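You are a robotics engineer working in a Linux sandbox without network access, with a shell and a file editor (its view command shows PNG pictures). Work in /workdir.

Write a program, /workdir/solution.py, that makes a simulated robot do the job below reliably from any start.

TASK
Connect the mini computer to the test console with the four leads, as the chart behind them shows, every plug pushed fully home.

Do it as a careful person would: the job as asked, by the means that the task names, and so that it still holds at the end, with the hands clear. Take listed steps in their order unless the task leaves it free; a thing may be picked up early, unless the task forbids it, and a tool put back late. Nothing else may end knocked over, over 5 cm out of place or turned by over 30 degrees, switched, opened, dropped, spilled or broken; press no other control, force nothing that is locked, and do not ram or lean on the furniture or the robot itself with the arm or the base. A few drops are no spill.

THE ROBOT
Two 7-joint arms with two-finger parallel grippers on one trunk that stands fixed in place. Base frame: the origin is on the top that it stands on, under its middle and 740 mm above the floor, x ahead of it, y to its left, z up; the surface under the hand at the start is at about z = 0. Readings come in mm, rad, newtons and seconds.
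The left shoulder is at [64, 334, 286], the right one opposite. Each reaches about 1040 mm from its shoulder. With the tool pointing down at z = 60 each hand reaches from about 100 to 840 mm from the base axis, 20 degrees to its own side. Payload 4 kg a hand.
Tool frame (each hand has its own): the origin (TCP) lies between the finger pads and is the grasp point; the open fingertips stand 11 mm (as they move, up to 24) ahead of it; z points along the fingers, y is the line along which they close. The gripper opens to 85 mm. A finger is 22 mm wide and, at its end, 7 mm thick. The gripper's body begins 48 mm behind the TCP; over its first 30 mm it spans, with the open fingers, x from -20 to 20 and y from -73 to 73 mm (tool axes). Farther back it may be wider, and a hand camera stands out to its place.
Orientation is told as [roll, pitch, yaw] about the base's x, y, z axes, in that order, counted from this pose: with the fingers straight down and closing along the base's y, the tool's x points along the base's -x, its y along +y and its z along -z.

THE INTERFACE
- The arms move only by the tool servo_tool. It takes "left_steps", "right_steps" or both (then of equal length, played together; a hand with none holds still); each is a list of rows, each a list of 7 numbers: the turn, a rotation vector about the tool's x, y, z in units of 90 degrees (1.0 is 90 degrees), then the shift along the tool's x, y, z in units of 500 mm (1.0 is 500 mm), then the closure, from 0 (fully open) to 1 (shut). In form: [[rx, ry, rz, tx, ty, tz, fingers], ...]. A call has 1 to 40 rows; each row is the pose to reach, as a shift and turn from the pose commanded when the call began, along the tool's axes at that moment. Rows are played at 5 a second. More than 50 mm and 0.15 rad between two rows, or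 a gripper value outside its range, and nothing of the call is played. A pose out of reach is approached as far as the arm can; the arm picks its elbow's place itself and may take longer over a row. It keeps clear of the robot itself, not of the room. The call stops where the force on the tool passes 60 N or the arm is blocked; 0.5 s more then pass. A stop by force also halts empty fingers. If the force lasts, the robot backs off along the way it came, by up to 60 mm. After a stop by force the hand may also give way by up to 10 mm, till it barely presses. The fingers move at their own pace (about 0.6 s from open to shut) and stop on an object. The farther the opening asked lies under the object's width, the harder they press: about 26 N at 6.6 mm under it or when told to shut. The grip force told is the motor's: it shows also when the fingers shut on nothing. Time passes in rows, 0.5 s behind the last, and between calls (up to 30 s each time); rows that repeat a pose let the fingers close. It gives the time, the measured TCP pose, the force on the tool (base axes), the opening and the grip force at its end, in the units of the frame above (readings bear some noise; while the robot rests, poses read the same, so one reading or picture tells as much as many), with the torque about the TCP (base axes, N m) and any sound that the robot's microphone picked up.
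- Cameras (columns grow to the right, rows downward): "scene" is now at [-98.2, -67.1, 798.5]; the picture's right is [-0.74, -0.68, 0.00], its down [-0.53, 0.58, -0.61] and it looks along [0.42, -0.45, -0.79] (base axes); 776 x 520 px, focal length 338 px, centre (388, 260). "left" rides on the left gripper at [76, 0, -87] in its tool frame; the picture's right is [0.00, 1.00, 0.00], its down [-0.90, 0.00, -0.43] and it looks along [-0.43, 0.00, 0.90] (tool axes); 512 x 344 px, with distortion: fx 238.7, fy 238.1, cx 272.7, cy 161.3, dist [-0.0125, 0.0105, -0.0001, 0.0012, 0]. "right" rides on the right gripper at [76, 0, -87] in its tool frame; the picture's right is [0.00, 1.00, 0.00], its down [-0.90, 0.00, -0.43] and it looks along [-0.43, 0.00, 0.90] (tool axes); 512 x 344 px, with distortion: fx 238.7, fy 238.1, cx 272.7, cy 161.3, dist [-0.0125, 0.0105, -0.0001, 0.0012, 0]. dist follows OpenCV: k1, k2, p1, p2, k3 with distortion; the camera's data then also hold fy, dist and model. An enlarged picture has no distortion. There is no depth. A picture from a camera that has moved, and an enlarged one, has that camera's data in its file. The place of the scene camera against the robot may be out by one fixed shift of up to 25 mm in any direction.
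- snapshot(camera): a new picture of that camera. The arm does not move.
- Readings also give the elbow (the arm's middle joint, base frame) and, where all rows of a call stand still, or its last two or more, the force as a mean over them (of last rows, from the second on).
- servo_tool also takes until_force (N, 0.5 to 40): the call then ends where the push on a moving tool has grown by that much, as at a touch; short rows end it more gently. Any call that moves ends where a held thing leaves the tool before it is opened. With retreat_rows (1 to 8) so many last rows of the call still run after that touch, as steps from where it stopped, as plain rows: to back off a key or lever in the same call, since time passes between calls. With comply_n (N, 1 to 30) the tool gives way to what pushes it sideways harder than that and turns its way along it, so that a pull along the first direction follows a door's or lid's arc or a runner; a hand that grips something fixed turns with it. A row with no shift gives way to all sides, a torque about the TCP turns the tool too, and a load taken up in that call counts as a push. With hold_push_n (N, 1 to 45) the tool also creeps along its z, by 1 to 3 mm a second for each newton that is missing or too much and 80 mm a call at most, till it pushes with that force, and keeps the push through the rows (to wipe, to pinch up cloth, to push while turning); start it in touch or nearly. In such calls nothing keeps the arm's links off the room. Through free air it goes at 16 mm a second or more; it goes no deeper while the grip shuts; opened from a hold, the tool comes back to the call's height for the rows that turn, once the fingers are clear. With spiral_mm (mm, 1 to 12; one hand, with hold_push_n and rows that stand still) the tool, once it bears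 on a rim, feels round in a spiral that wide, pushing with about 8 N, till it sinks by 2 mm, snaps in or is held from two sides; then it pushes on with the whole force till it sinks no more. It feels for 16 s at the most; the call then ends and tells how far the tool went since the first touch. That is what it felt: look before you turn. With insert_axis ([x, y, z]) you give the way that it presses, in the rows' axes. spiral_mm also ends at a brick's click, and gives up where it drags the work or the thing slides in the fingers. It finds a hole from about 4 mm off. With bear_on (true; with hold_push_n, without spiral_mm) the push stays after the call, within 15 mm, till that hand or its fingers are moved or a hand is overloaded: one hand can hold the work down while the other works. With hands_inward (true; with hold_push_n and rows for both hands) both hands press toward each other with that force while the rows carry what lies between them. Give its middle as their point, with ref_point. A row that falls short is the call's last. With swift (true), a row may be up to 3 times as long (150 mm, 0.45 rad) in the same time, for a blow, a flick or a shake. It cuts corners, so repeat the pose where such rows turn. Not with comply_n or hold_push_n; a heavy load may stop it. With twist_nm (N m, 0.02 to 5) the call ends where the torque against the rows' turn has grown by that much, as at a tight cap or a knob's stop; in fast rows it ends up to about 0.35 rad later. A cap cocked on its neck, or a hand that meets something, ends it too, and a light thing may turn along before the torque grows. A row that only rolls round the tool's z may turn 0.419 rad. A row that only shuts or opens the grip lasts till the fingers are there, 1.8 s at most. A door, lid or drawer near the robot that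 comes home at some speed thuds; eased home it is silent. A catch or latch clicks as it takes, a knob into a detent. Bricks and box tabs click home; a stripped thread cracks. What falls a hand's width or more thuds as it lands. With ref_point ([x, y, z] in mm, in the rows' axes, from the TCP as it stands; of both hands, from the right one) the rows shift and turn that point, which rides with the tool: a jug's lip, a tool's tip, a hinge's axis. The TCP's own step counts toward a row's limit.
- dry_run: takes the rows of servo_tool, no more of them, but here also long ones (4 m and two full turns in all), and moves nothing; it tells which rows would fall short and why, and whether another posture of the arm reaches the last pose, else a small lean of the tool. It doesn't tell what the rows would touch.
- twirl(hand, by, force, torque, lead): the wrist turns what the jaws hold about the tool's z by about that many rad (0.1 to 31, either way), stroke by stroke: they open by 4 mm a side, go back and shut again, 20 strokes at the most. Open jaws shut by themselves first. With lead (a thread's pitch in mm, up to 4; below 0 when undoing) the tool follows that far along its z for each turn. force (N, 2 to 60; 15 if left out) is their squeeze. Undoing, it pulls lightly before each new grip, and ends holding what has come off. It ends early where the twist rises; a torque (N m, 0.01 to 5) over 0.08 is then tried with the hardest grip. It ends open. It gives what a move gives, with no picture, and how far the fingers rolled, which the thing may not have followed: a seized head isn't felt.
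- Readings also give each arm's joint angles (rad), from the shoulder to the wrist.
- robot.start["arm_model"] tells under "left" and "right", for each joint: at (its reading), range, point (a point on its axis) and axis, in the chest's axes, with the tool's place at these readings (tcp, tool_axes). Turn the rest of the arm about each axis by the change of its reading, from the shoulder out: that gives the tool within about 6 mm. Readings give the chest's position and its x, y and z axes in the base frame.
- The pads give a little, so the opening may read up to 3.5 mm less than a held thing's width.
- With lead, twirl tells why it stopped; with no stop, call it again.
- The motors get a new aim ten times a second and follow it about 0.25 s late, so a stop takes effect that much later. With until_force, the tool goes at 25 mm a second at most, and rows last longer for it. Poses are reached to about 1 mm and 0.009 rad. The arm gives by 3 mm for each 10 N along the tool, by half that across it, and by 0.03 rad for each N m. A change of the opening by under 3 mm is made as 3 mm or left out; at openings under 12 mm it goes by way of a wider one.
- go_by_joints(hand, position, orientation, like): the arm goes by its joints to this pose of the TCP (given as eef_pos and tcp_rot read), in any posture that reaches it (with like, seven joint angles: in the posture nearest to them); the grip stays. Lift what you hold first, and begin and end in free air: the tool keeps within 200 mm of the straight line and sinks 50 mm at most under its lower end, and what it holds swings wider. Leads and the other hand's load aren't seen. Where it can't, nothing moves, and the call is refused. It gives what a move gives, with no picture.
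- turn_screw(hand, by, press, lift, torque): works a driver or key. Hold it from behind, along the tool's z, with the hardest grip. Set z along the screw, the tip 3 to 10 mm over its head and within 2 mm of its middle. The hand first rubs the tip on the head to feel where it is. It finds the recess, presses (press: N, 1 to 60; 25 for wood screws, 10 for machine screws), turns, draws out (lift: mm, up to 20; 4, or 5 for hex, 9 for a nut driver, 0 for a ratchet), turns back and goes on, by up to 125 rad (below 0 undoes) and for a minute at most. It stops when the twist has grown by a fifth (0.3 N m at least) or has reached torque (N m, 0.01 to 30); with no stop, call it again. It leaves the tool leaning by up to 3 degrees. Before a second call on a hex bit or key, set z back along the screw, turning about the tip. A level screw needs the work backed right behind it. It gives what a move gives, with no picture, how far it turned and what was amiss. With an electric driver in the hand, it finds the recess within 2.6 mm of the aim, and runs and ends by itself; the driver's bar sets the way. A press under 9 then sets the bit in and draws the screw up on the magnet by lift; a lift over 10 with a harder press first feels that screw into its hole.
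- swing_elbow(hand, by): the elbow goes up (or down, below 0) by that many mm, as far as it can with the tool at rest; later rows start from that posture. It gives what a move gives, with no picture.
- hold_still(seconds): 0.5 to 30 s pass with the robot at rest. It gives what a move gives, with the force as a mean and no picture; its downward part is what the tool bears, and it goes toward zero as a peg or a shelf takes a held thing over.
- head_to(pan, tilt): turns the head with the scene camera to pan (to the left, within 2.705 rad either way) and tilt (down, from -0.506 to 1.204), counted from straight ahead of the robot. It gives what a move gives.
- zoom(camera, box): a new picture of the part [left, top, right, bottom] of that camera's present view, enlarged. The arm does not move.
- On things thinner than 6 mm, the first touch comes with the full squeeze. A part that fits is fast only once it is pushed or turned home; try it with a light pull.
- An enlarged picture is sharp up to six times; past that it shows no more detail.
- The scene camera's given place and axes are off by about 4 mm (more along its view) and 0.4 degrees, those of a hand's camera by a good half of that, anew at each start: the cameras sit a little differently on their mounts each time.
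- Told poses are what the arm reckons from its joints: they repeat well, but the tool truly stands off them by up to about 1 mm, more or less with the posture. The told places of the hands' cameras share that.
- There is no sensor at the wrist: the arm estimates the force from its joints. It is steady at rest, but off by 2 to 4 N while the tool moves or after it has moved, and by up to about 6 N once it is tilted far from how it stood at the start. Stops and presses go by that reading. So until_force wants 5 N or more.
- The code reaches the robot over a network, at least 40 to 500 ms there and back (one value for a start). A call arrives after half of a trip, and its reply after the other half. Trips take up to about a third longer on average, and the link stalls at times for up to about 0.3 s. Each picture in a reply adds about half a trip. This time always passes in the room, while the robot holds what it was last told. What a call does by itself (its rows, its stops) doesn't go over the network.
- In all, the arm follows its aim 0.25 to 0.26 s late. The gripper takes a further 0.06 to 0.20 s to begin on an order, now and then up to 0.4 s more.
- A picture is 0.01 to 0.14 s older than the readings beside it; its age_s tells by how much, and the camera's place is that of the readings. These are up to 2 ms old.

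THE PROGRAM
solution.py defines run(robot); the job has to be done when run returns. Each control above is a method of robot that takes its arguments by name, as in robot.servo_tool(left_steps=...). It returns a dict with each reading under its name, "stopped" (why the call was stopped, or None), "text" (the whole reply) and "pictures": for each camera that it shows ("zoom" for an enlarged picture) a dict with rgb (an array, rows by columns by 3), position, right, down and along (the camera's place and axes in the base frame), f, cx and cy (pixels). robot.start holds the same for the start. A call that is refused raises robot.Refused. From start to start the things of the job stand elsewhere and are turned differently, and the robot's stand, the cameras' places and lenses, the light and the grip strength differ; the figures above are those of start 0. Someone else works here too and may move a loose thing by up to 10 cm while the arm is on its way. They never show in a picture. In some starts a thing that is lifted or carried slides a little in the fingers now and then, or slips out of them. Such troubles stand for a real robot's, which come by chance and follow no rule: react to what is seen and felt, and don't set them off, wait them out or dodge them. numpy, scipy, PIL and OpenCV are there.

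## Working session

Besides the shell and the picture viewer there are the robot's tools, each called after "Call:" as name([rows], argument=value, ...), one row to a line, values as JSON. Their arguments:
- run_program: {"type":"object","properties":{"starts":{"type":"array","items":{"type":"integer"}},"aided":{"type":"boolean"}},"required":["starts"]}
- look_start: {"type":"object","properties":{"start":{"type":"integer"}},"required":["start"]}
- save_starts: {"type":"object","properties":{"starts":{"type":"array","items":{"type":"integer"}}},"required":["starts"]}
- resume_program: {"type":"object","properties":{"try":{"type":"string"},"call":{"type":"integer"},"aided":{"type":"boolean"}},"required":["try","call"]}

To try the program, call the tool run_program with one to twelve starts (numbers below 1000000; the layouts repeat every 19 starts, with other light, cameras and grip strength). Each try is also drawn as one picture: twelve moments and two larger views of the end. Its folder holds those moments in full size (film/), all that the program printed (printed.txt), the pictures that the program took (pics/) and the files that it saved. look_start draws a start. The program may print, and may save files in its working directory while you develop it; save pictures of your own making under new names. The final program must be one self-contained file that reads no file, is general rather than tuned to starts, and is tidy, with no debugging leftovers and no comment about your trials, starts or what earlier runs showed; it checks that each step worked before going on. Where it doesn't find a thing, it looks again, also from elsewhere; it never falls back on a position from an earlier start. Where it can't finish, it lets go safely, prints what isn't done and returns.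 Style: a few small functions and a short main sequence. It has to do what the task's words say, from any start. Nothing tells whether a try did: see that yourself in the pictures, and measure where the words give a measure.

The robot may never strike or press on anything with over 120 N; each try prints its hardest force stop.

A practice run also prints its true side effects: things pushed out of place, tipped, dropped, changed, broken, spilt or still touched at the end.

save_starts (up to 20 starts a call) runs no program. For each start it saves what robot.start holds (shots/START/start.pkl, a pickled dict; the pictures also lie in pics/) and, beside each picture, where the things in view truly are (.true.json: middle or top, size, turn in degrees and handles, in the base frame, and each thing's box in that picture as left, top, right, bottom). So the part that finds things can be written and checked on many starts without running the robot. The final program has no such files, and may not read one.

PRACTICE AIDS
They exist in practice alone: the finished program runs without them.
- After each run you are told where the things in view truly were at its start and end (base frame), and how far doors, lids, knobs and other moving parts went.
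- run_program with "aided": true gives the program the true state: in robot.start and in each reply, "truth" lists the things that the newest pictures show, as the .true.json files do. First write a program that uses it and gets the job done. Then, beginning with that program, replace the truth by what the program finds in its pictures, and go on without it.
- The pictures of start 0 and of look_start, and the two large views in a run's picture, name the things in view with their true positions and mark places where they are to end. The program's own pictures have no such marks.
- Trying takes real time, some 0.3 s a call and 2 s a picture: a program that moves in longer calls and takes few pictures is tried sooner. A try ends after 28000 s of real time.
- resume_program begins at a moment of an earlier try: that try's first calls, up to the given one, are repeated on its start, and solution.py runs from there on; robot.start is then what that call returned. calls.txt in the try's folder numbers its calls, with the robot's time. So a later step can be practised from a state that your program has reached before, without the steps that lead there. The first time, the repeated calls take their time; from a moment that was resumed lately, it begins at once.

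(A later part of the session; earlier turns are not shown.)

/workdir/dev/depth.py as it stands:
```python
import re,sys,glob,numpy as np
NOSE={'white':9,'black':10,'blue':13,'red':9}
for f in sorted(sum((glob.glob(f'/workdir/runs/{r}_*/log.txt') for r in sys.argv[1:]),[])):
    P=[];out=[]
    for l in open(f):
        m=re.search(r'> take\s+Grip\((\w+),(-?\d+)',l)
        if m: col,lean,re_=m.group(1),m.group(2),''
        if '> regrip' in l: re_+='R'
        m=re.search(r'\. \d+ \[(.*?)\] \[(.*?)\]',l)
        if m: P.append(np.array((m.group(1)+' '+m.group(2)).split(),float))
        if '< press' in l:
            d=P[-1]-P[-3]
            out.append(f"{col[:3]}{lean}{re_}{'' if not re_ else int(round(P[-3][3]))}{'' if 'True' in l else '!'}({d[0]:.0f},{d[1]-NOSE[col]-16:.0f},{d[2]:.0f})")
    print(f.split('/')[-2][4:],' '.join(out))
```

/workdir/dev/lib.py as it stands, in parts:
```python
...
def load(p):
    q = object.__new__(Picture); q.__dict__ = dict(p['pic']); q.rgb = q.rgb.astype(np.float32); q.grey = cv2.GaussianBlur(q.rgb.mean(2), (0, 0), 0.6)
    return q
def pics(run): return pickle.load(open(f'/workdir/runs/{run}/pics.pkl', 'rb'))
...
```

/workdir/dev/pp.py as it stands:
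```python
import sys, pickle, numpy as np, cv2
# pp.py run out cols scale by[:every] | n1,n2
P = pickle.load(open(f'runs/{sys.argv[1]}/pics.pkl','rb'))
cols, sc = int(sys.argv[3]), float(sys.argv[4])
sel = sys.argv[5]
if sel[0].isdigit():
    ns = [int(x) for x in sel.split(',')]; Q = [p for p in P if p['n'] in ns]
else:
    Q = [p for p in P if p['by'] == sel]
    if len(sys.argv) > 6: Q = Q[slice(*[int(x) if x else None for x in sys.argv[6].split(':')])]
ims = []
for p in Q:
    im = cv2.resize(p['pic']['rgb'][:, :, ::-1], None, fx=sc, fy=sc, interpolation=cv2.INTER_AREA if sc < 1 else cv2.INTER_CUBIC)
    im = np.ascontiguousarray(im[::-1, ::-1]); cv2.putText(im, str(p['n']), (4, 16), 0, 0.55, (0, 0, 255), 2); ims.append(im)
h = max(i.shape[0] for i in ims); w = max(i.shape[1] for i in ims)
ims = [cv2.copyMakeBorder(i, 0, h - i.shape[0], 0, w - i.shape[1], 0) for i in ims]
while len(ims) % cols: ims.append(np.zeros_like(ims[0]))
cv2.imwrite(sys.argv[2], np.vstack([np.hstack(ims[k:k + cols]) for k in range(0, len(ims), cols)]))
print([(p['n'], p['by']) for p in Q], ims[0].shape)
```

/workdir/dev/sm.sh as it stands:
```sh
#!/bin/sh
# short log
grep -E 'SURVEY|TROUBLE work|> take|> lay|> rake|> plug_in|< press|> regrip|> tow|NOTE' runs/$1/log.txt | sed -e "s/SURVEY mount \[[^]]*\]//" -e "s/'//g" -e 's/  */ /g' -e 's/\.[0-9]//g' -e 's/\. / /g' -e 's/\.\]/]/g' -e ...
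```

Call:
run_program(starts=[59,78,68,70,72,73,74,75,76,83])

```text
start 59: the program ran to its end; ended at 509 s after 287 calls; force stops 0; side effects: none; picture: runs/026_start59/film.png
truly, at the start (base frame, mm): black power lead middle [403.0, -490.0, 3.0]; black plug middle [264.0, -381.0, 6.0], turned 51.0 degrees; black plug middle [537.0, -605.0, 6.0], turned -129.0 degrees; red video lead middle [315.0, -609.0, 3.0]; red plug middle [187.0, -488.0, 6.0], turned 45.0 degrees; red plug middle [438.0, -736.0, 6.0], turned -135.0 degrees; white usb lead middle [443.0, -461.0, 3.0]; white plug middle [313.0, -341.0, 5.0], turned 46.0 degrees; white plug middle [567.0, -586.0, 5.0], turned -134.0 degrees; blue network lead middle [346.0, -564.0, 3.0]; blue plug middle [229.0, -429.0, 6.0], turned 40.0 degrees; blue plug middle [458.0, -703.0, 6.0], turned -140.0 degrees; teal staff t-shirt middle [421.0, -51.0, 56.0], its own corners (two of the hem, then the upper outer ends) [[339.0, -96.0, 6.0], [386.0, -75.0, 5.0], [394.0, -162.0, 19.0], [407.0, -134.0, 5.0]], the middle of its top edge [445.0, -23.0, 100.0], 10% lying open; white washing tub middle [421.0, -50.0, 40.0], turned -45.0 degrees; mini computer middle [448.0, -314.0, 30.0], turned -45.0 degrees
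truly, at the end (base frame, mm): black power lead middle [361.0, -447.0, 24.0]; black plug middle [343.0, -312.0, 36.0], turned -45.0 degrees; black plug middle [497.0, -466.0, 36.0], turned -46.0 degrees; red video lead middle [386.0, -472.0, 29.0]; red plug middle [367.0, -337.0, 36.0], turned -45.0 degrees; red plug middle [522.0, -491.0, 36.0], turned -45.0 degrees; white usb lead middle [437.0, -522.0, 21.0]; white plug middle [417.0, -387.0, 36.0], turned -45.0 degrees; white plug middle [571.0, -541.0, 36.0], turned -45.0 degrees; blue network lead middle [427.0, -531.0, 22.0]; blue plug middle [443.0, -410.0, 36.0], turned -45.0 degrees; blue plug middle [548.0, -515.0, 36.0], turned -45.0 degrees; teal staff t-shirt middle [421.0, -51.0, 56.0], its own corners (two of the hem, then the upper outer ends) [[339.0, -96.0, 6.0], [386.0, -75.0, 5.0], [394.0, -162.0, 19.0], [407.0, -134.0, 5.0]], the middle of its top edge [445.0, -23.0, 100.0], 10% lying open; white washing tub middle [421.0, -50.0, 40.0], turned -45.0 degrees; mini computer middle [445.0, -309.0, 30.0], turned -45.0 degrees; test console middle [599.0, -463.0, 56.0], turned -45.0 degrees
All four leads are plugged in.
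calls 287 sim 507.8 cpu 34 blocked 1 regrips 1 rakes 1 tows 0 unwinds 0

start 78: the program ran to its end; ended at 601 s after 287 calls; force stops 0; side effects: none; picture: runs/026_start78/film.png
truly, at the start (base frame, mm): black power lead middle [403.0, -490.0, 3.0]; black plug middle [264.0, -381.0, 6.0], turned 51.0 degrees; black plug middle [537.0, -605.0, 6.0], turned -129.0 degrees; red video lead middle [315.0, -609.0, 3.0]; red plug middle [187.0, -488.0, 6.0], turned 45.0 degrees; red plug middle [438.0, -736.0, 6.0], turned -135.0 degrees; white usb lead middle [443.0, -461.0, 3.0]; white plug middle [313.0, -341.0, 5.0], turned 46.0 degrees; white plug middle [567.0, -586.0, 5.0], turned -134.0 degrees; blue network lead middle [346.0, -564.0, 3.0]; blue plug middle [229.0, -429.0, 6.0], turned 40.0 degrees; blue plug middle [458.0, -703.0, 6.0], turned -140.0 degrees; teal staff t-shirt middle [421.0, -51.0, 56.0], its own corners (two of the hem, then the upper outer ends) [[339.0, -96.0, 6.0], [386.0, -75.0, 5.0], [394.0, -162.0, 19.0], [407.0, -134.0, 5.0]], the middle of its top edge [445.0, -23.0, 100.0], 10% lying open; test console middle [598.0, -464.0, 56.0], turned -45.0 degrees; mini computer middle [448.0, -314.0, 30.0], turned -45.0 degrees; white washing tub middle [421.0, -50.0, 40.0], turned -45.0 degrees
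truly, at the end (base frame, mm): black power lead middle [362.0, -448.0, 23.0]; black plug middle [345.0, -314.0, 36.0], turned -45.0 degrees; black plug middle [497.0, -466.0, 36.0], turned -46.0 degrees; red video lead middle [386.0, -473.0, 27.0]; red plug middle [369.0, -339.0, 36.0], turned -46.0 degrees; red plug middle [521.0, -491.0, 36.0], turned -46.0 degrees; white usb lead middle [437.0, -523.0, 20.0]; white plug middle [418.0, -390.0, 36.0], turned -45.0 degrees; white plug middle [571.0, -541.0, 36.0], turned -45.0 degrees; blue network lead middle [427.0, -532.0, 20.0]; blue plug middle [444.0, -413.0, 36.0], turned -46.0 degrees; blue plug middle [548.0, -515.0, 36.0], turned -45.0 degrees; teal staff t-shirt middle [421.0, -51.0, 56.0], its own corners (two of the hem, then the upper outer ends) [[339.0, -96.0, 6.0], [386.0, -75.0, 5.0], [394.0, -162.0, 19.0], [407.0, -134.0, 5.0]], the middle of its top edge [445.0, -23.0, 100.0], 10% lying open; white washing tub middle [421.0, -50.0, 40.0], turned -45.0 degrees; test console middle [599.0, -463.0, 56.0], turned -45.0 degrees; mini computer middle [447.0, -312.0, 30.0], turned -46.0 degrees
All four leads are plugged in.
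calls 287 sim 598.2 cpu 34 blocked 1 regrips 1 rakes 1 tows 0 unwinds 0

start 68: the program ran to its end; ended at 500 s after 270 calls; force stops 0; side effects: none; picture: runs/026_start68/film.png
truly, at the start (base frame, mm): black power lead middle [410.0, -509.0, 3.0]; black plug middle [273.0, -397.0, 6.0], turned 50.0 degrees; black plug middle [542.0, -627.0, 6.0], turned -130.0 degrees; red video lead middle [308.0, -622.0, 3.0]; red plug middle [184.0, -497.0, 6.0], turned 44.0 degrees; red plug middle [428.0, -752.0, 6.0], turned -136.0 degrees; white usb lead middle [435.0, -488.0, 3.0]; white plug middle [298.0, -377.0, 5.0], turned 50.0 degrees; white plug middle [568.0, -604.0, 5.0], turned -130.0 degrees; blue network lead middle [334.0, -550.0, 3.0]; blue plug middle [189.0, -445.0, 6.0], turned 53.0 degrees; blue plug middle [475.0, -659.0, 6.0], turned -127.0 degrees; teal staff t-shirt middle [421.0, -51.0, 56.0], its own corners (two of the hem, then the upper outer ends) [[339.0, -96.0, 6.0], [386.0, -75.0, 5.0], [394.0, -162.0, 19.0], [407.0, -134.0, 5.0]], the middle of its top edge [445.0, -23.0, 100.0], 10% lying open; white washing tub middle [421.0, -50.0, 40.0], turned -45.0 degrees; mini computer middle [448.0, -314.0, 30.0], turned -45.0 degrees; test console middle [598.0, -464.0, 56.0], turned -45.0 degrees
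truly, at the end (base frame, mm): black power lead middle [362.0, -450.0, 24.0]; black plug middle [347.0, -316.0, 36.0], turned -45.0 degrees; black plug middle [497.0, -466.0, 36.0], turned -46.0 degrees; red video lead middle [386.0, -475.0, 28.0]; red plug middle [371.0, -341.0, 36.0], turned -45.0 degrees; red plug middle [521.0, -491.0, 36.0], turned -45.0 degrees; white usb lead middle [438.0, -524.0, 20.0]; white plug middle [421.0, -391.0, 36.0], turned -45.0 degrees; white plug middle [571.0, -541.0, 36.0], turned -45.0 degrees; blue network lead middle [428.0, -533.0, 22.0]; blue plug middle [447.0, -414.0, 36.0], turned -45.0 degrees; blue plug middle [548.0, -515.0, 36.0], turned -45.0 degrees; teal staff t-shirt middle [421.0, -51.0, 56.0], its own corners (two of the hem, then the upper outer ends) [[339.0, -96.0, 6.0], [386.0, -75.0, 5.0], [394.0, -162.0, 19.0], [407.0, -134.0, 5.0]], the middle of its top edge [445.0, -23.0, 100.0], 10% lying open; white washing tub middle [421.0, -50.0, 40.0], turned -45.0 degrees; test console middle [599.0, -463.0, 56.0], turned -45.0 degrees; mini computer middle [449.0, -313.0, 30.0], turned -45.0 degrees
All four leads are plugged in.
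calls 270 sim 497.7 cpu 33 blocked 0 regrips 0 rakes 1 tows 0 unwinds 0

start 70: the program ran to its end; ended at 511 s after 266 calls; force stops 0; side effects: none; picture: runs/026_start70/film.png
truly, at the start (base frame, mm): black power lead middle [283.0, -542.0, 3.0]; black plug middle [164.0, -412.0, 6.0], turned 41.0 degrees; black plug middle [396.0, -678.0, 6.0], turned -139.0 degrees; red video lead middle [229.0, -599.0, 3.0]; red plug middle [104.0, -475.0, 6.0], turned 44.0 degrees; red plug middle [350.0, -728.0, 6.0], turned -136.0 degrees; white usb lead middle [348.0, -499.0, 3.0]; white plug middle [215.0, -384.0, 5.0], turned 48.0 degrees; white plug middle [477.0, -620.0, 5.0], turned -132.0 degrees; blue network lead middle [267.0, -575.0, 3.0]; blue plug middle [144.0, -445.0, 6.0], turned 42.0 degrees; blue plug middle [385.0, -709.0, 6.0], turned -138.0 degrees; teal staff t-shirt middle [350.0, -51.0, 56.0], its own corners (two of the hem, then the upper outer ends) [[269.0, -96.0, 6.0], [316.0, -75.0, 5.0], [323.0, -162.0, 19.0], [337.0, -134.0, 5.0]], the middle of its top edge [374.0, -23.0, 100.0], 10% lying open; white washing tub middle [350.0, -50.0, 40.0], turned -45.0 degrees
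truly, at the end (base frame, mm): black power lead middle [290.0, -449.0, 23.0]; black plug middle [276.0, -316.0, 36.0], turned -45.0 degrees; black plug middle [424.0, -465.0, 36.0], turned -46.0 degrees; red video lead middle [314.0, -474.0, 28.0]; red plug middle [301.0, -341.0, 36.0], turned -45.0 degrees; red plug middle [449.0, -490.0, 36.0], turned -46.0 degrees; white usb lead middle [365.0, -523.0, 20.0]; white plug middle [350.0, -390.0, 36.0], turned -45.0 degrees; white plug middle [499.0, -539.0, 36.0], turned -45.0 degrees; blue network lead middle [356.0, -532.0, 21.0]; blue plug middle [376.0, -414.0, 36.0], turned -45.0 degrees; blue plug middle [475.0, -513.0, 36.0], turned -45.0 degrees; teal staff t-shirt middle [350.0, -51.0, 56.0], its own corners (two of the hem, then the upper outer ends) [[269.0, -96.0, 6.0], [316.0, -75.0, 5.0], [323.0, -162.0, 19.0], [337.0, -134.0, 5.0]], the middle of its top edge [374.0, -23.0, 100.0], 10% lying open; white washing tub middle [350.0, -50.0, 40.0], turned -45.0 degrees; test console middle [527.0, -462.0, 56.0], turned -45.0 degrees; mini computer middle [378.0, -313.0, 30.0], turned -45.0 degrees
All four leads are plugged in.
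calls 266 sim 509.2 cpu 31 blocked 0 regrips 1 rakes 0 tows 0 unwinds 1

start 72: the program ran to its end; ended at 499 s after 287 calls; force stops 0; side effects: none; picture: runs/026_start72/film.png
truly, at the start (base frame, mm): black power lead middle [303.0, -527.0, 3.0]; black plug middle [160.0, -423.0, 6.0], turned 53.0 degrees; black plug middle [441.0, -638.0, 6.0], turned -127.0 degrees; red video lead middle [216.0, -599.0, 3.0]; red plug middle [92.0, -474.0, 6.0], turned 44.0 degrees; red plug middle [336.0, -729.0, 6.0], turned -136.0 degrees; white usb lead middle [345.0, -473.0, 3.0]; white plug middle [220.0, -349.0, 5.0], turned 44.0 degrees; white plug middle [464.0, -603.0, 5.0], turned -136.0 degrees; blue network lead middle [268.0, -563.0, 3.0]; blue plug middle [132.0, -448.0, 6.0], turned 49.0 degrees; blue plug middle [399.0, -684.0, 6.0], turned -131.0 degrees; teal staff t-shirt middle [350.0, -51.0, 56.0], its own corners (two of the hem, then the upper outer ends) [[269.0, -96.0, 6.0], [316.0, -75.0, 5.0], [323.0, -162.0, 19.0], [337.0, -134.0, 5.0]], the middle of its top edge [374.0, -23.0, 100.0], 10% lying open; white washing tub middle [350.0, -50.0, 40.0], turned -45.0 degrees
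truly, at the end (base frame, mm): black power lead middle [292.0, -450.0, 24.0]; black plug middle [276.0, -316.0, 36.0], turned -45.0 degrees; black plug middle [426.0, -467.0, 36.0], turned -45.0 degrees; red video lead middle [316.0, -475.0, 28.0]; red plug middle [301.0, -341.0, 36.0], turned -45.0 degrees; red plug middle [451.0, -491.0, 36.0], turned -46.0 degrees; white usb lead middle [367.0, -524.0, 20.0]; white plug middle [350.0, -391.0, 36.0], turned -45.0 degrees; white plug middle [500.0, -541.0, 36.0], turned -46.0 degrees; blue network lead middle [357.0, -533.0, 21.0]; blue plug middle [376.0, -414.0, 36.0], turned -45.0 degrees; blue plug middle [477.0, -515.0, 36.0], turned -45.0 degrees; teal staff t-shirt middle [350.0, -51.0, 56.0], its own corners (two of the hem, then the upper outer ends) [[269.0, -96.0, 6.0], [316.0, -75.0, 5.0], [323.0, -162.0, 19.0], [337.0, -134.0, 5.0]], the middle of its top edge [374.0, -23.0, 100.0], 10% lying open; white washing tub middle [350.0, -50.0, 40.0], turned -45.0 degrees; test console middle [529.0, -464.0, 56.0], turned -45.0 degrees; mini computer middle [378.0, -313.0, 30.0], turned -45.0 degrees
All four leads are plugged in.
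calls 287 sim 497.8 cpu 33 blocked 0 regrips 1 rakes 0 tows 0 unwinds 2

start 73: the program ran to its end; ended at 916 s after 496 calls; force stops 0; side effects: none; picture: runs/026_start73/film.png
truly, at the start (base frame, mm): black power lead middle [355.0, -465.0, 3.0]; black plug middle [215.0, -356.0, 6.0], turned 51.0 degrees; black plug middle [490.0, -579.0, 6.0], turned -129.0 degrees; red video lead middle [280.0, -581.0, 3.0]; red plug middle [392.0, -718.0, 6.0], turned -140.0 degrees; white usb lead middle [416.0, -423.0, 3.0]; white plug middle [282.0, -307.0, 5.0], turned 48.0 degrees; white plug middle [544.0, -544.0, 5.0], turned -132.0 degrees; blue network lead middle [330.0, -525.0, 3.0]; blue plug middle [200.0, -403.0, 6.0], turned 46.0 degrees; blue plug middle [455.0, -652.0, 6.0], turned -134.0 degrees; teal staff t-shirt middle [385.0, -16.0, 56.0], its own corners (two of the hem, then the upper outer ends) [[304.0, -60.0, 6.0], [351.0, -39.0, 5.0], [359.0, -127.0, 19.0], [372.0, -99.0, 5.0]], the middle of its top edge [410.0, 13.0, 100.0], 10% lying open; white washing tub middle [385.0, -15.0, 40.0], turned -45.0 degrees; test console middle [563.0, -429.0, 56.0], turned -45.0 degrees; mini computer middle [413.0, -279.0, 30.0], turned -45.0 degrees
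truly, at the end (base frame, mm): black power lead middle [329.0, -413.0, 20.0]; black plug middle [312.0, -282.0, 36.0], turned -45.0 degrees; black plug middle [461.0, -432.0, 35.0], turned -46.0 degrees; red video lead middle [352.0, -440.0, 26.0]; red plug middle [337.0, -307.0, 36.0], turned -45.0 degrees; red plug middle [486.0, -456.0, 36.0], turned -45.0 degrees; white usb lead middle [402.0, -490.0, 21.0]; white plug middle [386.0, -356.0, 36.0], turned -45.0 degrees; white plug middle [536.0, -506.0, 36.0], turned -45.0 degrees; blue network lead middle [394.0, -498.0, 20.0]; blue plug middle [413.0, -379.0, 36.0], turned -45.0 degrees; blue plug middle [513.0, -479.0, 36.0], turned -45.0 degrees; teal staff t-shirt middle [385.0, -16.0, 56.0], its own corners (two of the hem, then the upper outer ends) [[304.0, -60.0, 6.0], [351.0, -39.0, 5.0], [359.0, -127.0, 19.0], [372.0, -99.0, 5.0]], the middle of its top edge [410.0, 13.0, 100.0], 10% lying open; white washing tub middle [385.0, -15.0, 40.0], turned -45.0 degrees; mini computer middle [414.0, -279.0, 30.0], turned -45.0 degrees; test console middle [564.0, -428.0, 56.0], turned -45.0 degrees
black lead, computer: the computer is not where it was
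black lead, computer: the plug does not go in
All four leads are plugged in.
calls 496 sim 914.6 cpu 59 blocked 4 regrips 4 rakes 3 tows 2 unwinds 1

start 74: the program ran to its end; ended at 503 s after 270 calls; force stops 0; side effects: none; picture: runs/026_start74/film.png
truly, at the start (base frame, mm): black power lead middle [399.0, -517.0, 3.0]; black plug middle [273.0, -392.0, 6.0], turned 44.0 degrees; black plug middle [519.0, -646.0, 6.0], turned -136.0 degrees; red video lead middle [307.0, -612.0, 3.0]; red plug middle [426.0, -742.0, 6.0], turned -136.0 degrees; white usb lead middle [455.0, -461.0, 3.0]; white plug middle [333.0, -334.0, 5.0], turned 43.0 degrees; white plug middle [572.0, -593.0, 5.0], turned -137.0 degrees; blue network lead middle [341.0, -551.0, 3.0]; blue plug middle [465.0, -679.0, 6.0], turned -135.0 degrees; teal staff t-shirt middle [421.0, -51.0, 56.0], its own corners (two of the hem, then the upper outer ends) [[339.0, -96.0, 6.0], [386.0, -75.0, 5.0], [394.0, -162.0, 19.0], [407.0, -134.0, 5.0]], the middle of its top edge [445.0, -23.0, 100.0], 10% lying open; test console middle [598.0, -464.0, 56.0], turned -45.0 degrees; white washing tub middle [421.0, -50.0, 40.0], turned -45.0 degrees; mini computer middle [448.0, -314.0, 30.0], turned -45.0 degrees
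truly, at the end (base frame, mm): black power lead middle [362.0, -450.0, 25.0]; black plug middle [347.0, -316.0, 36.0], turned -45.0 degrees; black plug middle [497.0, -466.0, 36.0], turned -46.0 degrees; red video lead middle [386.0, -476.0, 29.0]; red plug middle [372.0, -341.0, 36.0], turned -45.0 degrees; red plug middle [522.0, -491.0, 36.0], turned -45.0 degrees; white usb lead middle [437.0, -525.0, 21.0]; white plug middle [421.0, -391.0, 36.0], turned -45.0 degrees; white plug middle [571.0, -541.0, 36.0], turned -45.0 degrees; blue network lead middle [428.0, -533.0, 23.0]; blue plug middle [447.0, -414.0, 36.0], turned -45.0 degrees; blue plug middle [548.0, -515.0, 36.0], turned -45.0 degrees; teal staff t-shirt middle [421.0, -51.0, 56.0], its own corners (two of the hem, then the upper outer ends) [[339.0, -96.0, 6.0], [386.0, -75.0, 5.0], [394.0, -162.0, 19.0], [407.0, -134.0, 5.0]], the middle of its top edge [445.0, -23.0, 100.0], 10% lying open; white washing tub middle [421.0, -50.0, 40.0], turned -45.0 degrees; test console middle [599.0, -463.0, 56.0], turned -45.0 degrees; mini computer middle [449.0, -313.0, 30.0], turned -45.0 degrees
All four leads are plugged in.
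calls 270 sim 500.7 cpu 33 blocked 0 regrips 0 rakes 1 tows 0 unwinds 0

start 75: the program ran to its end; ended at 516 s after 270 calls; force stops 0; side effects: none; picture: runs/026_start75/film.png
truly, at the start (base frame, mm): black power lead middle [385.0, -519.0, 3.0]; black plug middle [264.0, -390.0, 6.0], turned 42.0 degrees; black plug middle [501.0, -653.0, 6.0], turned -138.0 degrees; red video lead middle [306.0, -605.0, 3.0]; red plug middle [438.0, -722.0, 6.0], turned -130.0 degrees; white usb lead middle [428.0, -477.0, 3.0]; white plug middle [288.0, -369.0, 5.0], turned 51.0 degrees; white plug middle [562.0, -591.0, 5.0], turned -129.0 degrees; blue network lead middle [359.0, -554.0, 3.0]; blue plug middle [228.0, -431.0, 6.0], turned 46.0 degrees; blue plug middle [484.0, -680.0, 6.0], turned -134.0 degrees; test console middle [591.0, -474.0, 56.0], turned -49.0 degrees; mini computer middle [448.0, -314.0, 30.0], turned -45.0 degrees; teal staff t-shirt middle [421.0, -51.0, 56.0], its own corners (two of the hem, then the upper outer ends) [[339.0, -96.0, 6.0], [386.0, -75.0, 5.0], [394.0, -162.0, 19.0], [407.0, -134.0, 5.0]], the middle of its top edge [445.0, -23.0, 100.0], 10% lying open; white washing tub middle [421.0, -50.0, 40.0], turned -45.0 degrees
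truly, at the end (base frame, mm): black power lead middle [365.0, -451.0, 23.0]; black plug middle [347.0, -316.0, 36.0], turned -45.0 degrees; black plug middle [501.0, -471.0, 36.0], turned -46.0 degrees; red video lead middle [390.0, -476.0, 28.0]; red plug middle [371.0, -341.0, 36.0], turned -45.0 degrees; red plug middle [526.0, -495.0, 36.0], turned -45.0 degrees; white usb lead middle [441.0, -525.0, 21.0]; white plug middle [421.0, -391.0, 36.0], turned -45.0 degrees; white plug middle [576.0, -545.0, 36.0], turned -45.0 degrees; blue network lead middle [431.0, -534.0, 21.0]; blue plug middle [447.0, -414.0, 36.0], turned -45.0 degrees; blue plug middle [552.0, -519.0, 36.0], turned -45.0 degrees; teal staff t-shirt middle [421.0, -51.0, 56.0], its own corners (two of the hem, then the upper outer ends) [[339.0, -96.0, 6.0], [386.0, -75.0, 5.0], [394.0, -162.0, 19.0], [407.0, -134.0, 5.0]], the middle of its top edge [445.0, -23.0, 100.0], 10% lying open; white washing tub middle [421.0, -50.0, 40.0], turned -45.0 degrees; test console middle [603.0, -468.0, 56.0], turned -45.0 degrees; mini computer middle [449.0, -313.0, 30.0], turned -45.0 degrees
All four leads are plugged in.
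calls 270 sim 514.2 cpu 33 blocked 0 regrips 0 rakes 1 tows 0 unwinds 0

start 76: the program ran to its end; ended at 649 s after 338 calls; force stops 0; side effects: none; picture: runs/026_start76/film.png
truly, at the start (base frame, mm): black power lead middle [312.0, -459.0, 3.0]; black plug middle [195.0, -327.0, 6.0], turned 40.0 degrees; black plug middle [424.0, -596.0, 6.0], turned -140.0 degrees; red video lead middle [237.0, -544.0, 3.0]; red plug middle [355.0, -676.0, 6.0], turned -137.0 degrees; white usb lead middle [379.0, -409.0, 3.0]; white plug middle [251.0, -289.0, 5.0], turned 46.0 degrees; white plug middle [503.0, -536.0, 5.0], turned -134.0 degrees; blue network lead middle [264.0, -499.0, 3.0]; blue plug middle [387.0, -628.0, 6.0], turned -135.0 degrees; test console middle [527.0, -393.0, 56.0], turned -45.0 degrees; teal staff t-shirt middle [350.0, 19.0, 56.0], its own corners (two of the hem, then the upper outer ends) [[269.0, -25.0, 6.0], [316.0, -4.0, 5.0], [323.0, -91.0, 19.0], [337.0, -64.0, 5.0]], the middle of its top edge [374.0, 48.0, 100.0], 10% lying open; white washing tub middle [350.0, 21.0, 40.0], turned -45.0 degrees; mini computer middle [364.0, -260.0, 30.0], turned -44.0 degrees
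truly, at the end (base frame, mm): black power lead middle [292.0, -379.0, 23.0]; black plug middle [277.0, -247.0, 36.0], turned -45.0 degrees; black plug middle [426.0, -396.0, 36.0], turned -46.0 degrees; red video lead middle [316.0, -405.0, 28.0]; red plug middle [302.0, -272.0, 36.0], turned -45.0 degrees; red plug middle [451.0, -421.0, 36.0], turned -45.0 degrees; white usb lead middle [367.0, -454.0, 20.0]; white plug middle [351.0, -321.0, 36.0], turned -45.0 degrees; white plug middle [500.0, -470.0, 36.0], turned -45.0 degrees; blue network lead middle [358.0, -463.0, 21.0]; blue plug middle [378.0, -344.0, 36.0], turned -45.0 degrees; blue plug middle [477.0, -444.0, 36.0], turned -45.0 degrees; teal staff t-shirt middle [350.0, 19.0, 56.0], its own corners (two of the hem, then the upper outer ends) [[269.0, -25.0, 6.0], [316.0, -4.0, 5.0], [323.0, -91.0, 19.0], [337.0, -64.0, 5.0]], the middle of its top edge [374.0, 48.0, 100.0], 10% lying open; white washing tub middle [350.0, 21.0, 40.0], turned -45.0 degrees; mini computer middle [379.0, -244.0, 30.0], turned -45.0 degrees; test console middle [528.0, -393.0, 56.0], turned -45.0 degrees
All four leads are plugged in.
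calls 338 sim 647.3 cpu 42 blocked 1 regrips 4 rakes 1 tows 1 unwinds 0

start 83: the program ran to its end; ended at 529 s after 279 calls; force stops 0; side effects: none; picture: runs/026_start83/film.png
truly, at the start (base frame, mm): black power lead middle [319.0, -529.0, 3.0]; black plug middle [189.0, -410.0, 6.0], turned 46.0 degrees; black plug middle [444.0, -655.0, 6.0], turned -134.0 degrees; red video lead middle [250.0, -597.0, 3.0]; red plug middle [119.0, -479.0, 6.0], turned 47.0 degrees; red plug middle [377.0, -720.0, 6.0], turned -133.0 degrees; white usb lead middle [358.0, -468.0, 3.0]; white plug middle [239.0, -337.0, 5.0], turned 41.0 degrees; white plug middle [471.0, -603.0, 5.0], turned -139.0 degrees; blue network lead middle [270.0, -548.0, 3.0]; blue plug middle [144.0, -421.0, 6.0], turned 44.0 degrees; blue plug middle [390.0, -680.0, 6.0], turned -136.0 degrees; teal staff t-shirt middle [350.0, -51.0, 56.0], its own corners (two of the hem, then the upper outer ends) [[269.0, -96.0, 6.0], [316.0, -75.0, 5.0], [323.0, -162.0, 19.0], [337.0, -134.0, 5.0]], the middle of its top edge [374.0, -23.0, 100.0], 10% lying open; white washing tub middle [350.0, -50.0, 40.0], turned -45.0 degrees; mini computer middle [378.0, -314.0, 30.0], turned -45.0 degrees
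truly, at the end (base frame, mm): black power lead middle [292.0, -450.0, 22.0]; black plug middle [276.0, -317.0, 36.0], turned -43.0 degrees; black plug middle [428.0, -468.0, 36.0], turned -47.0 degrees; red video lead middle [316.0, -476.0, 28.0]; red plug middle [301.0, -341.0, 36.0], turned -45.0 degrees; red plug middle [452.0, -494.0, 36.0], turned -46.0 degrees; white usb lead middle [366.0, -525.0, 20.0]; white plug middle [350.0, -391.0, 36.0], turned -45.0 degrees; white plug middle [500.0, -544.0, 36.0], turned -47.0 degrees; blue network lead middle [357.0, -534.0, 21.0]; blue plug middle [376.0, -414.0, 36.0], turned -45.0 degrees; blue plug middle [477.0, -518.0, 36.0], turned -46.0 degrees; teal staff t-shirt middle [350.0, -51.0, 56.0], its own corners (two of the hem, then the upper outer ends) [[269.0, -96.0, 6.0], [316.0, -75.0, 5.0], [323.0, -162.0, 19.0], [337.0, -134.0, 5.0]], the middle of its top edge [374.0, -23.0, 100.0], 10% lying open; white washing tub middle [350.0, -50.0, 40.0], turned -45.0 degrees; test console middle [530.0, -468.0, 56.0], turned -46.0 degrees; mini computer middle [378.0, -313.0, 30.0], turned -45.0 degrees
All four leads are plugged in.
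calls 279 sim 526.9 cpu 34 blocked 0 regrips 1 rakes 1 tows 0 unwinds 1
```

```bash
cd /workdir && python3 dev/depth.py 026; sh dev/sm.sh 026_start73 | grep -v SURVEY | cut -c1-110
```

```text
start59 bla14(-0,1,1) whi24(1,1,2) whi14!(-4,-2,3) whi14R14(-5,5,1) bla14(1,3,1) blu22(1,1,2) blu14(0,2,1) red14(1,1,1) red12(-0,2,1)
start68 bla14(-0,-1,2) whi24(1,1,1) whi14(1,-0,1) bla14(1,0,1) blu22(-0,-1,2) blu14(0,0,2) red14(0,-1,1) red14(1,-0,1)
start70 whi24(0,2,1) whi14(-0,-0,0) bla14(0,1,2) bla28(1,1,1) blu22(0,1,1) blu14(0,0,1) red14(1,0,1) red18R-8(0,-0,2)
start72 bla14(-4,11,1) whi36(6,9,2) whi14(-0,1,1) bla24(0,0,1) blu22(-1,2,1) blu14(-0,0,1) red14(-1,2,2) red16R-8(-0,2,0)
start73 bla14(-2,-0,2) whi24(-2,5,2) whi14(-1,-2,1) bla28!(-1,-6,5) bla20!(-18,18,1) bla20R14!(-6,13,-4) bla20RR14!(-8,12,-3) bla14(-1,-4,1) blu22(-2,-1,2) blu14(-2,-2,1) red14(-2,-1,1) red16R2(-1,-4,0)
start74 whi24(-1,-1,0) whi14(-0,1,2) bla14(-0,-2,1) bla18(0,-1,1) blu22(-1,0,2) blu14(0,-0,1) red14(-0,-2,1) red14(-0,-0,1)
start75 whi24(0,3,1) whi14(1,0,2) bla14(1,-0,2) bla18(-0,1,1) blu22(0,0,2) blu14(-0,1,1) red14(-0,-1,1) red14(-0,1,1)
start76 whi24!(3,-1,5) whi24R24(0,2,1) whi20R4(0,1,0) bla14(0,-0,2) bla20(1,1,1) blu22(0,0,1) blu24R14(0,1,0) red14(0,1,2) red28R-8(1,3,1)
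start78 bla14(-0,2,1) whi24(-0,3,1) whi14(1,1,1) bla14(0,0,2) blu22(-0,0,2) blu14(0,1,1) red14(-0,1,1) red14!(-2,-3,1) red14R14(-4,2,0)
start83 whi24(4,6,2) whi14(2,3,2) bla14(2,1,1) bla26(2,3,1) blu22(1,0,1) blu16(2,2,2) red14(2,0,1) red18R-10(1,6,1)
[57 82s] {white: [[-173 -44 4 136], [169 -31 4 320]], black: [[-186 -128 5 138], [153 -95 5 325 ]], blue: [[-1
[57 82s] > take Grip(black,14,5/5) [752 -64 5 325 ]
[66 101s] > plug_in console
[73 118s] < press True 
[82 127s] {white: [[-173 -44 4 136], [169 -31 4 320]], black: [[-210 -126 5 107]], blue: [[-166 -173 6 124], [
[82 127s] > rake [767 0 4 320] console
[95 152s] {white: [[-173 -43 4 135], [170 -31 4 320]], black: [[-210 -125 5 107]], blue: [[-166 -173 6 124 ], 
[95 152s] > rake [768 0 4 320] console
[108 177s] {white: [[-173 -44 4 136], [169 -33 4 319]], black: [[-210 -126 5 107]], blue: [[-166 -173 6 125], 
[108 177s] > rake [768 -1 4 319] console
[121 202s] {white: [[-173 -43 4 134], [171 -36 4 319]], black: [[-210 -126 5 107]], blue: [[-166 -173 6 124], 
[121 202s] > tow white console 3
[130 228s] > lay_down [ 647 -138 2 -35]
[142 247s] {white: [[-130 -94 4 102], [175 -72 4 362]], black: [[-211 -126 5 110]], blue: [[-165 -174 6 124], 
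[142 247s] > take Grip(white,24,5/5) [774 -40 4 362]
[151 264s] > plug_in console
[158 281s] < press True 
[167 290s] {white: [[-126 -96 4 103]], black: [[-211 -126 5 110]], blue: [[-165 -173 6 124], [ 178 -171 6 322]
[167 290s] > take Grip(white,14,5/5) [471 -64 4 103]
[176 308s] > plug_in computer
[183 323s] < press True 
[192 332s] {black: [[-210 -126 5 110]], blue: [[-165 -173 6 124], [ 178 -171 6 322 ]], red: [[-159 -232 5 128]
[192 332s] > take Grip(black,28,5/5) [388 -94 5 110]
[201 350s] > plug_in computer
[208 378s] < press False 
[210 380s] > regrip computer
[218 395s] > plug_in computer
[222 402s] !! the computer is not where it was
[224 405s] > lay_down [477 -57 5 74]
[257 454s] {black: [[-126 -81 5 70 ]], blue: [[-170 -166 6 125], [ 172 -164 6 323]], red: [[-165 -225 5 129], 
[257 454s] > take Grip(black,20,5/5) [477 -56 5 70 ]
[266 472s] > plug_in computer
[273 486s] < press False 
[275 489s] > regrip computer
[282 504s] > plug_in computer
[289 532s] < press False 
[291 535s] > regrip computer
[299 550s] > plug_in computer
[306 579s] < press False 
[308 581s] !! the plug does not go in
[310 584s] > lay_down [470 -65 5 79]
[342 629s] {black: [[-129 -95 5 76]], blue: [[-165 -173 6 124 ], [ 177 -171 6 320]], red: [[-160 -232 5 128], 
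[342 629s] > tow black computer 2
[351 652s] > lay_down [547 -98 2 124]
[363 670s] {black: [[ -99 -106 5 73]], blue: [[-165 -173 6 124], [ 176 -172 6 322]], red: [[-160 -232 5 128], 
[363 670s] > take Grip(black,14,5/5) [499 -75 5 73]
[372 688s] > plug_in computer
[379 705s] < press True 
[388 714s] {blue: [[-165 -173 6 123], [ 177 -171 6 323 ]], red: [[-160 -232 5 129 ], [ 180 -262 5 310]]}
[388 714s] > take Grip(blue,22,5/5) [ 776 -140 6 323 ]
[397 732s] > plug_in console
[404 747s] < press True 
[413 757s] {blue: [[-160 -173 6 130]], red: [[-160 -232 5 129], [ 180 -263 5 310]]}
[413 757s] > take Grip(blue,14,5/5) [ 438 -142 6 130]
[422 775s] > plug_in computer
[429 792s] < press True 
[438 801s] {red: [[-160 -232 5 128], [ 180 -263 5 310]]}
[438 801s] > take Grip(red,14,5/5) [ 779 -231 5 310]
[447 819s] > plug_in console
[454 840s] < press True 
[463 849s] {red: [[-162 -230 5 145]]}
[463 849s] > take Grip(red,16,5/5) [ 435 -199 5 145]
[472 868s] > plug_in computer
[472 868s] > regrip computer
[479 883s] > plug_in computer
[486 900s] < press True 
[496 915s] {}
```

```bash
cd /workdir && awk '/^\[192 /{f=1} /^\[343 /{exit} f' runs/026_start73/log.txt | grep -v SURVEY | sed 's/ q \[[^]]*\]//; s/  */ /g' | cut -c1-190 | awk 'NR<=125'
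```

```text
[192 332s] < fit_plug (0.71,[388. -94.6 5.5 110.3]) black [386.2 -93.5 5.5 108.5]
[192 332s] < fit_plug (0.45,[ 433.3 -142.1 6. 124.2]) blue [ 430.8 -140.9 6. 124.5]
[192 332s] < fit_plug (0.38,[ 776.5 -139.9 6. 322. ]) blue [ 778.8 -140.9 6. 316.5]
[192 332s] < fit_plug (0.76,[ 779.5 -231.3 5.5 310.1]) red [ 781.1 -231.9 5.5 308.5]
[192 332s] < fit_plug (0.80,[ 438.9 -200.8 5.5 128.6]) red [ 437.3 -200.9 5.5 132.5]
[192 332s] > work_on black computer 0
[192 332s] > take Grip(black,28,5/5) [388. -94.6 5.5 110.3]
[193 338s] . 11 [ 400.9 -101.5 92.4] [ 28. 0.3 110.1] F [0.2 0.1 0. ] op 84.8 0.0 
[194 340s] . 4 [ 401.2 -100.7 92.7] [ 27.9 0.2 110.4] F [ 1.2 -0.5 1. ] op 21.1 0.0 
[195 340s] < fit_plug (0.84,[388.4 -97.8 5.5 110.2]) black [388. -94.6 5.5 110.3]
[196 344s] . 5 [ 402.3 -103.8 41.1] [ 28.1 -0.2 110.3] F [ 0.8 -0.4 1.8] op 21.1 0.0 
[197 345s] . 6 [ 402.5 -103.7 26. ] [ 28.2 -0.1 110.4] F [0.5 0.1 7.6] op 21.1 0.0 
[198 346s] . 2 [ 402.7 -103.7 27.4] [ 28.1 -0.2 110.3] F [ 0.7 -0.6 0. ] op 21.1 0.1 
[199 348s] . 4 [ 402.7 -103.7 27.6] [ 28.1 -0.2 110.3] F [ 0.6 -0.7 0.3] op 11.2 23.7 
[200 350s] . 6 [ 402.8 -104. 82.5] [ 27.9 0.2 110.3] F [ 0.3 -1.4 -0.1] op 11.2 24.4 
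[201 350s] > plug_in computer
[202 353s] . 11 [430.4 -75.7 70.4] [28.1 25. 44.4] F [ 1.7 -0.7 0.6] op 11.2 23.9 
[203 356s] . 5 [430.5 -25.5 83.9] [28.1 25. 44.6] F [0.8 0.8 0.8] op 11.2 23.8 
[205 356s] < fit_face (0.63,[489.3 30.1 -0.4 44.3]) [492. 33. -0.7 44.5] 
[206 359s] . 5 [430.9 -22.5 56.2] [28.1 25. 44.5] F [ 0.8 -0.6 0.8] op 11.2 23.8 
[207 360s] . 4 [431.4 -10.4 55.9] [28.1 25. 44.5] F [-0.3 -0.1 0.6] op 11.2 23.5 
[208 378s] . 5 [430. -2.6 61.5] [26.9 25.9 44.4] F [-2.8 -7.6 -5.7] op 11.2 23.4 {'the right tool went since the first touch': '[3.6, 3.8, 5.5]'}
[208 378s] < press False 
[209 380s] . 9 [433.5 -28.8 62. ] [27.7 25.3 44. ] F [ 4.2 3.7 -8.7] op 11.5 23.6 
[210 380s] > regrip computer
[211 384s] . 7 [484.6 -63.4 74.6] [14.9 -0.5 73.8] F [0.1 0.3 0.6] op 11.2 24.1 
[212 385s] . 2 [482.6 -65.5 71.8] [13.7 -0.3 74.8] F [ 0.6 -0.4 0.6] op 11.2 24.1 
[213 387s] . 3 [482.1 -65.9 51.7] [14.1 0.2 74.8] F [ 1.6 -0.4 0.1] op 11.2 23.8 
[214 390s] . 14 [484.9 -68.4 26.4] [14.1 -0.5 74.4] F [ 2.8 -6.8 25.5] op 10.9 24.0 
[215 392s] . 3 [482. -66. 26.5] [14.1 -0.1 74.6] F [ 0.3 -1.1 1.6] op 10.9 24.0 
[216 393s] . 4 [482.2 -65.8 27.6] [14.1 -0.2 74.5] F [ 1.2 -0.5 3.7] op 11.2 24.1 
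[217 395s] . 6 [482.5 -65.8 81.9] [13.8 0. 74.4] F [ 0.5 -1.3 -0.8] op 11.2 23.9 
[218 395s] > plug_in computer
[219 399s] . 8 [426.5 -70.1 92.1] [13.9 14.9 44.6] F [ 1. -0.7 0.5] op 11.2 24.1 
[220 402s] . 5 [427.4 -20.9 87.6] [13.8 14.8 44.6] F [-0.1 -6. 12.1] op 11.2 23.8 
[222 402s] < fit_face (0.13,[480. 39. 2.6 48.6]) [492. 33. -0.7 44.5] 
[222 402s] ! TROUBLE plug_in the computer is not where it was
[222 402s] ! TROUBLE work_on the computer is not where it was
[222 402s] > let_go computer
[223 404s] . 3 [427. -28.1 87.4] [14.4 14.7 44.8] F [1.7 3. 8.8] op 10.9 23.9 
[224 405s] . 2 [427. -29.2 87.6] [14.1 14.9 44.8] F [1.3 0.5 4.1] op 10.9 24.1 
[224 405s] > lay_down [477.6 -57.3 5.5 74.5]
[225 409s] . 6 [481.9 -65.3 68.4] [14.2 0.2 74.4] F [-0. -0.3 0.7] op 10.9 23.8 
[226 410s] . 2 [482.4 -65.2 72.4] [14.2 0.1 74.4] F [ 1.3 -0.6 -0.3] op 10.9 23.7 
[227 413s] . 11 [482.7 -65.6 27.8] [13.9 -0.1 74.4] F [ 0.9 -1.1 2.3] op 10.9 23.6 {'stopped': 'stopped in row 11 (right hand): the force on the tool change', 'stopped in row 11 (right hand)
[228 415s] . 4 [482.7 -65.6 27.7] [13.9 -0.1 74.4] F [ 0.6 -0.9 1.5] op 19.2 0.1 
[229 416s] . 4 [482.7 -65.6 27.8] [13.9 -0.1 74.4] F [ 1. -1. 1.6] op 19.2 0.0 
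[230 418s] . 4 [482.1 -66.2 45. ] [13.9 -0.2 74.4] F [ 0.6 -0.6 0.1] op 19.2 0.1 
[231 420s] . 4 [482.1 -66.2 44.9] [13.9 -0.2 74.4] F [ 0.8 -0.6 0.1] op 49.9 0.0 
[232 422s] . 8 [482.7 -66.2 139.4] [13.9 -0.3 74.4] F [0.6 0.3 0.8] op 49.9 0.0 
[233 424s] . 4 [482.8 -66.2 139.3] [13.9 -0.3 74.4] F [0.6 0.4 0.8] op 85.1 0.0 
[234 426s] . 8 [ 596.3 -203.3 341.5] [ 6.1 0. 44.6] F [ 1. -0.7 0.5] op 85.1 0.0 
[236 426s] < fit_face (0.25,[504. 31.9 -14.2 43.9]) [492. 33. -0.7 44.5] 
[236 426s] > find_boxes 
[237 428s] . 2 [ 596.3 -203.2 341.4] [ 6.1 0.1 44.6] F [ 1. -0.7 0.4] op 85.1 0.0 
[239 428s] < fit_face (0.79,[511.3 5.6 -0.5 57.3]) [511.4 5.7 0. 58. ] 
[239 428s] < fit_face (0.34,[605. 22.2 0.7 52.4]) [614.8 23.8 0. 50.5] 
[239 428s] < fit_face (0.64,[705. 30.5 0.2 44.5]) [705.4 31.7 0. 43. ] 
[239 428s] < fit_face (0.28,[570.3 17.2 0.7 56.9]) [570.2 17.2 0. 55. ] 
[239 428s] < fit_face (0.65,[511.3 5.6 -0.3 57.3]) [511.4 5.7 0. 58. ] 
[239 428s] < fit_face (0.35,[604.9 23.1 -0.3 52. ]) [614.8 23.8 0. 50.5] 
[239 428s] < fit_face (0.75,[705. 30.5 0.3 44.4]) [705.4 31.7 0. 43. ] 
[239 428s] < fit_face (0.29,[579. 25.4 -6.6 57.6]) [570.2 17.2 0. 55. ] 
[240 430s] . 2 [ 632.4 -216.2 341.5] [ 6. 0.1 50.9] F [-0.4 0.5 0.1] op 85.1 0.0 
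[242 430s] < fit_face (0.83,[511.4 6. -0.8 57.3]) [511.8 5.1 0. 56.9] 
[242 430s] < fit_face (0.34,[635.2 24.6 2.5 51.6]) [635. 25.4 0. 50.9] 
[242 430s] < fit_face (0.62,[705.1 30.4 0.2 44.5]) [705.1 31.2 0. 43.4] 
[242 430s] < fit_face (0.33,[605.3 21.2 2. 52.6]) [595.5 20.1 0. 53.9] 
[242 430s] < fit_face (0.70,[511.5 5.8 -0.4 57.3]) [511.8 5.1 0. 56.9] 
[242 430s] < fit_face (0.36,[635.2 25.1 2.4 51.2]) [635. 25.4 0. 50.9] 
[242 430s] < fit_face (0.73,[705.1 30.4 0.5 44.5]) [705.1 31.2 0. 43.4] 
[242 430s] < fit_face (0.35,[605.1 22. 0.9 52.2]) [595.5 20.1 0. 53.9] 
[243 433s] . 2 [ 632.2 -215.9 342.4] [ 6. 0.1 50.9] F [-0.8 0.4 0.9] op 85.1 0.1 
[245 433s] < fit_face (0.85,[510.9 5.6 -0.6 57.3]) [511.4 6. -0.8 57.3] 
[245 433s] < fit_face (0.75,[704.7 30.2 0.7 44.5]) [705.1 30.4 0.5 44.5] 
[245 433s] > push_back computer
[246 436s] . 9 [517.8 -26.1 114.8] [23.7 0. 57.3] F [0.4 0.3 1.5] op 85.1 0.0 
[247 438s] . 4 [518.1 -26.1 115. ] [23.8 -0.1 57.1] F [0.5 0.4 1.6] op 0.0 16.8 
[248 442s] . 6 [518.2 -25.1 45.2] [23.7 0. 57.2] F [ 1. -0.1 1.3] op 0.0 17.0 
[249 446s] . 39 [511.8 -2.5 44.7] [21.8 0.1 56.4] F [ 0.9 -0.1 1.1] op 0.0 17.6 {'stopped': 'stopped in row 15 (right hand): the force on the tool change', 'stopped in row 15 (right hand)': 
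[250 447s] . 4 [516.5 -24.5 45.2] [21.9 0.1 56.4] F [1.3 0.6 0.7] op 0.0 17.0 
[251 449s] . 4 [515.9 -25. 124.5] [21.9 0.1 56.4] F [ 1.3 -0.7 0.5] op 0.0 17.3 
[252 451s] . 4 [516. -25. 124.6] [21.9 0.1 56.4] F [ 1.4 -0.8 0.4] op 85.1 0.1 
[253 454s] . 9 [ 631.6 -217.2 342. ] [ 6.1 -0.1 51. ] F [ 1.3 -1.3 0.2] op 85.1 0.0 
[255 454s] < fit_face (0.86,[503.4 19. -0.9 54.3]) [510.9 5.6 -0.6 57.3] 
[255 454s] < fit_face (0.75,[704.9 30.2 0.5 44.5]) [704.7 30.2 0.7 44.5] 
[257 454s] < fit_plug (0.50,[477.6 -56.5 5.5 70. ]) black [475.9 -54.5 5.5 73.4]
[257 454s] < fit_plug (0.44,[ 434. -141.9 6. 125.1]) blue [ 430.5 -142.2 6. 129.4]
[257 454s] < fit_plug (0.38,[ 776.7 -140. 6. 323.5]) blue [ 778.4 -140.5 6. 321.4]
[257 454s] < fit_plug (0.80,[ 439.1 -200.6 5.5 129.1]) red [ 438. -200.8 5.5 129.4]
[257 454s] < fit_plug (0.71,[ 779.5 -231.3 5.5 310.9]) red [ 781.3 -231.6 5.5 313.4]
[257 454s] > work_on black computer 1
[257 454s] > take Grip(black,20,5/5) [477.6 -56.5 5.5 70. ]
[258 460s] . 10 [481.5 -68. 91.9] [20. 0. 69.8] F [ 1.5 -0.8 1.4] op 85.1 0.0 
[259 462s] . 4 [483.1 -68.4 92. ] [20. -0.1 69.7] F [0.9 0.6 1.8] op 20.8 0.0 
[260 462s] < fit_plug (0.83,[475.3 -59.2 5.5 69.4]) black [477.6 -56.5 5.5 70. ]
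[261 465s] . 5 [480.7 -71. 41.4] [20. 0.1 69.3] F [ 0.6 -0.4 1.6] op 20.8 0.1 
[262 467s] . 6 [481.2 -70.5 26.4] [20. 0. 69.4] F [ 0.8 -0.1 10.9] op 21.1 0.1 
[263 468s] . 2 [480.3 -70.4 28. ] [20. 0.1 69.3] F [ 1.9 -1.1 1.6] op 21.1 0.0 
[264 470s] . 4 [480.3 -70.4 28. ] [20. 0.1 69.3] F [ 1.8 -0.8 1.3] op 11.2 23.5 
[265 472s] . 6 [481.1 -70.1 83. ] [20. 0. 69.4] F [ 0.4 -0.6 0.8] op 11.2 23.8 
[266 472s] > plug_in computer
[267 474s] . 4 [456.9 -95.7 71.6] [20.1 14.9 54.6] F [0.1 0.1 0.2] op 11.2 23.4 
[268 477s] . 5 [448.7 -47.2 85.5] [20.2 14.9 54.6] F [1.4 0.1 0.3] op 11.2 23.6 
[270 477s] < fit_face (0.64,[501.1 15.3 -0.4 54.2]) [503.4 19. -0.9 54.3] 
[271 480s] . 5 [448.9 -43.1 56.8] [20.1 14.9 54.2] F [-0. -0.6 1.3] op 11.2 23.6 
[272 481s] . 4 [446.1 -31.9 56.7] [20.1 14.9 54.2] F [ 0.9 -1.1 1.3] op 11.2 24.0 
[273 486s] . 5 [431.4 1.1 57.7] [18.2 15. 52.2] F [ 0.8 -2.3 1.1] op 10.9 24.2 {'stopped': 'stopped in row 5 (right hand): it sank and bears again, or i', 'the right tool went since the firs
[273 486s] < press False 
[274 489s] . 9 [436.1 -28.7 57.6] [18.2 15. 52.2] F [0.6 0.8 0.3] op 10.9 24.1 
[275 489s] > regrip computer
[276 493s] . 6 [476.8 -73.5 72. ] [13.9 0.2 79.6] F [0.1 0.1 0.8] op 11.2 24.2 
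[277 495s] . 4 [476. -74.4 51.6] [13.9 0.2 79.5] F [ 0.9 -0.8 1.1] op 11.2 24.1 
[278 498s] . 14 [476.2 -74.1 27.5] [14.5 -0.3 79.4] F [ 0.9 -3.5 29.6] op 10.9 23.9 
[279 500s] . 3 [476.2 -74. 27.7] [14.3 -0.1 79.5] F [ 0.8 -0.2 5.2] op 10.9 23.2 
[280 502s] . 4 [476.1 -74.2 27.7] [14.2 -0.1 79.5] F [0.6 0. 1. ] op 11.2 23.8 
[281 504s] . 6 [476.4 -73.8 81.8] [13.9 0.1 79.4] F [-0.6 0.1 1.2] op 11.2 23.8 
[282 504s] > plug_in computer
[283 506s] . 5 [454.7 -93.8 71.8] [13.9 10.2 54.3] F [ 0.9 -0.1 0.4] op 11.2 24.2 
[284 509s] . 5 [447.3 -44.4 85.1] [14. 10.1 54.4] F [ 0. -1.4 0. ] op 11.2 23.7 
[286 509s] < fit_face (0.57,[490.9 29.7 -0.3 44.4]) [503.4 19. -0.9 54.3] 
[287 512s] . 5 [445.6 -41.7 57.2] [14.2 9.6 54.5] F [ 0.8 -0.5 0.9] op 11.2 23.7 
[288 513s] . 4 [444.4 -29.9 57.3] [13.7 9.7 54.3] F [ 0.8 -0.9 1.3] op 11.2 23.9 
[289 532s] . 5 [439.5 -2.4 53.1] [13.4 9.9 54. ] F [ 3.2 -8.7 1.1] op 10.9 24.0 {'the right tool went since the first touch': '[-0.2, 0.2, -4.2]'}
[289 532s] < press False 
```

```bash
cd /workdir && python3 dev/pp.py 026_start73 /tmp/a.png 4 0.6 $(python3 - <<'E'
import pickle
P=pickle.load(open('/workdir/runs/026_start73/pics.pkl','rb'))
print(','.join(str(p['n']) for p in P if 192<p['n']<310 and p['by'] in ('_shot','plug_in','take')))
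E
)
```

```text
[(195, 'take'), (201, '_shot'), (204, '_shot'), (205, 'plug_in'), (210, '_shot'), (218, '_shot'), (221, '_shot'), (222, 'plug_in'), (260, 'take'), (266, '_shot'), (269, '_shot'), (270, 'plug_in'), (275, '_shot'), (282, '_shot'), (285, '_shot'), (286, 'plug_in'), (291, '_shot'), (299, '_shot'), (302, '_shot'), (303, 'plug_in'), (308, '_shot')] (208, 307, 3)
```

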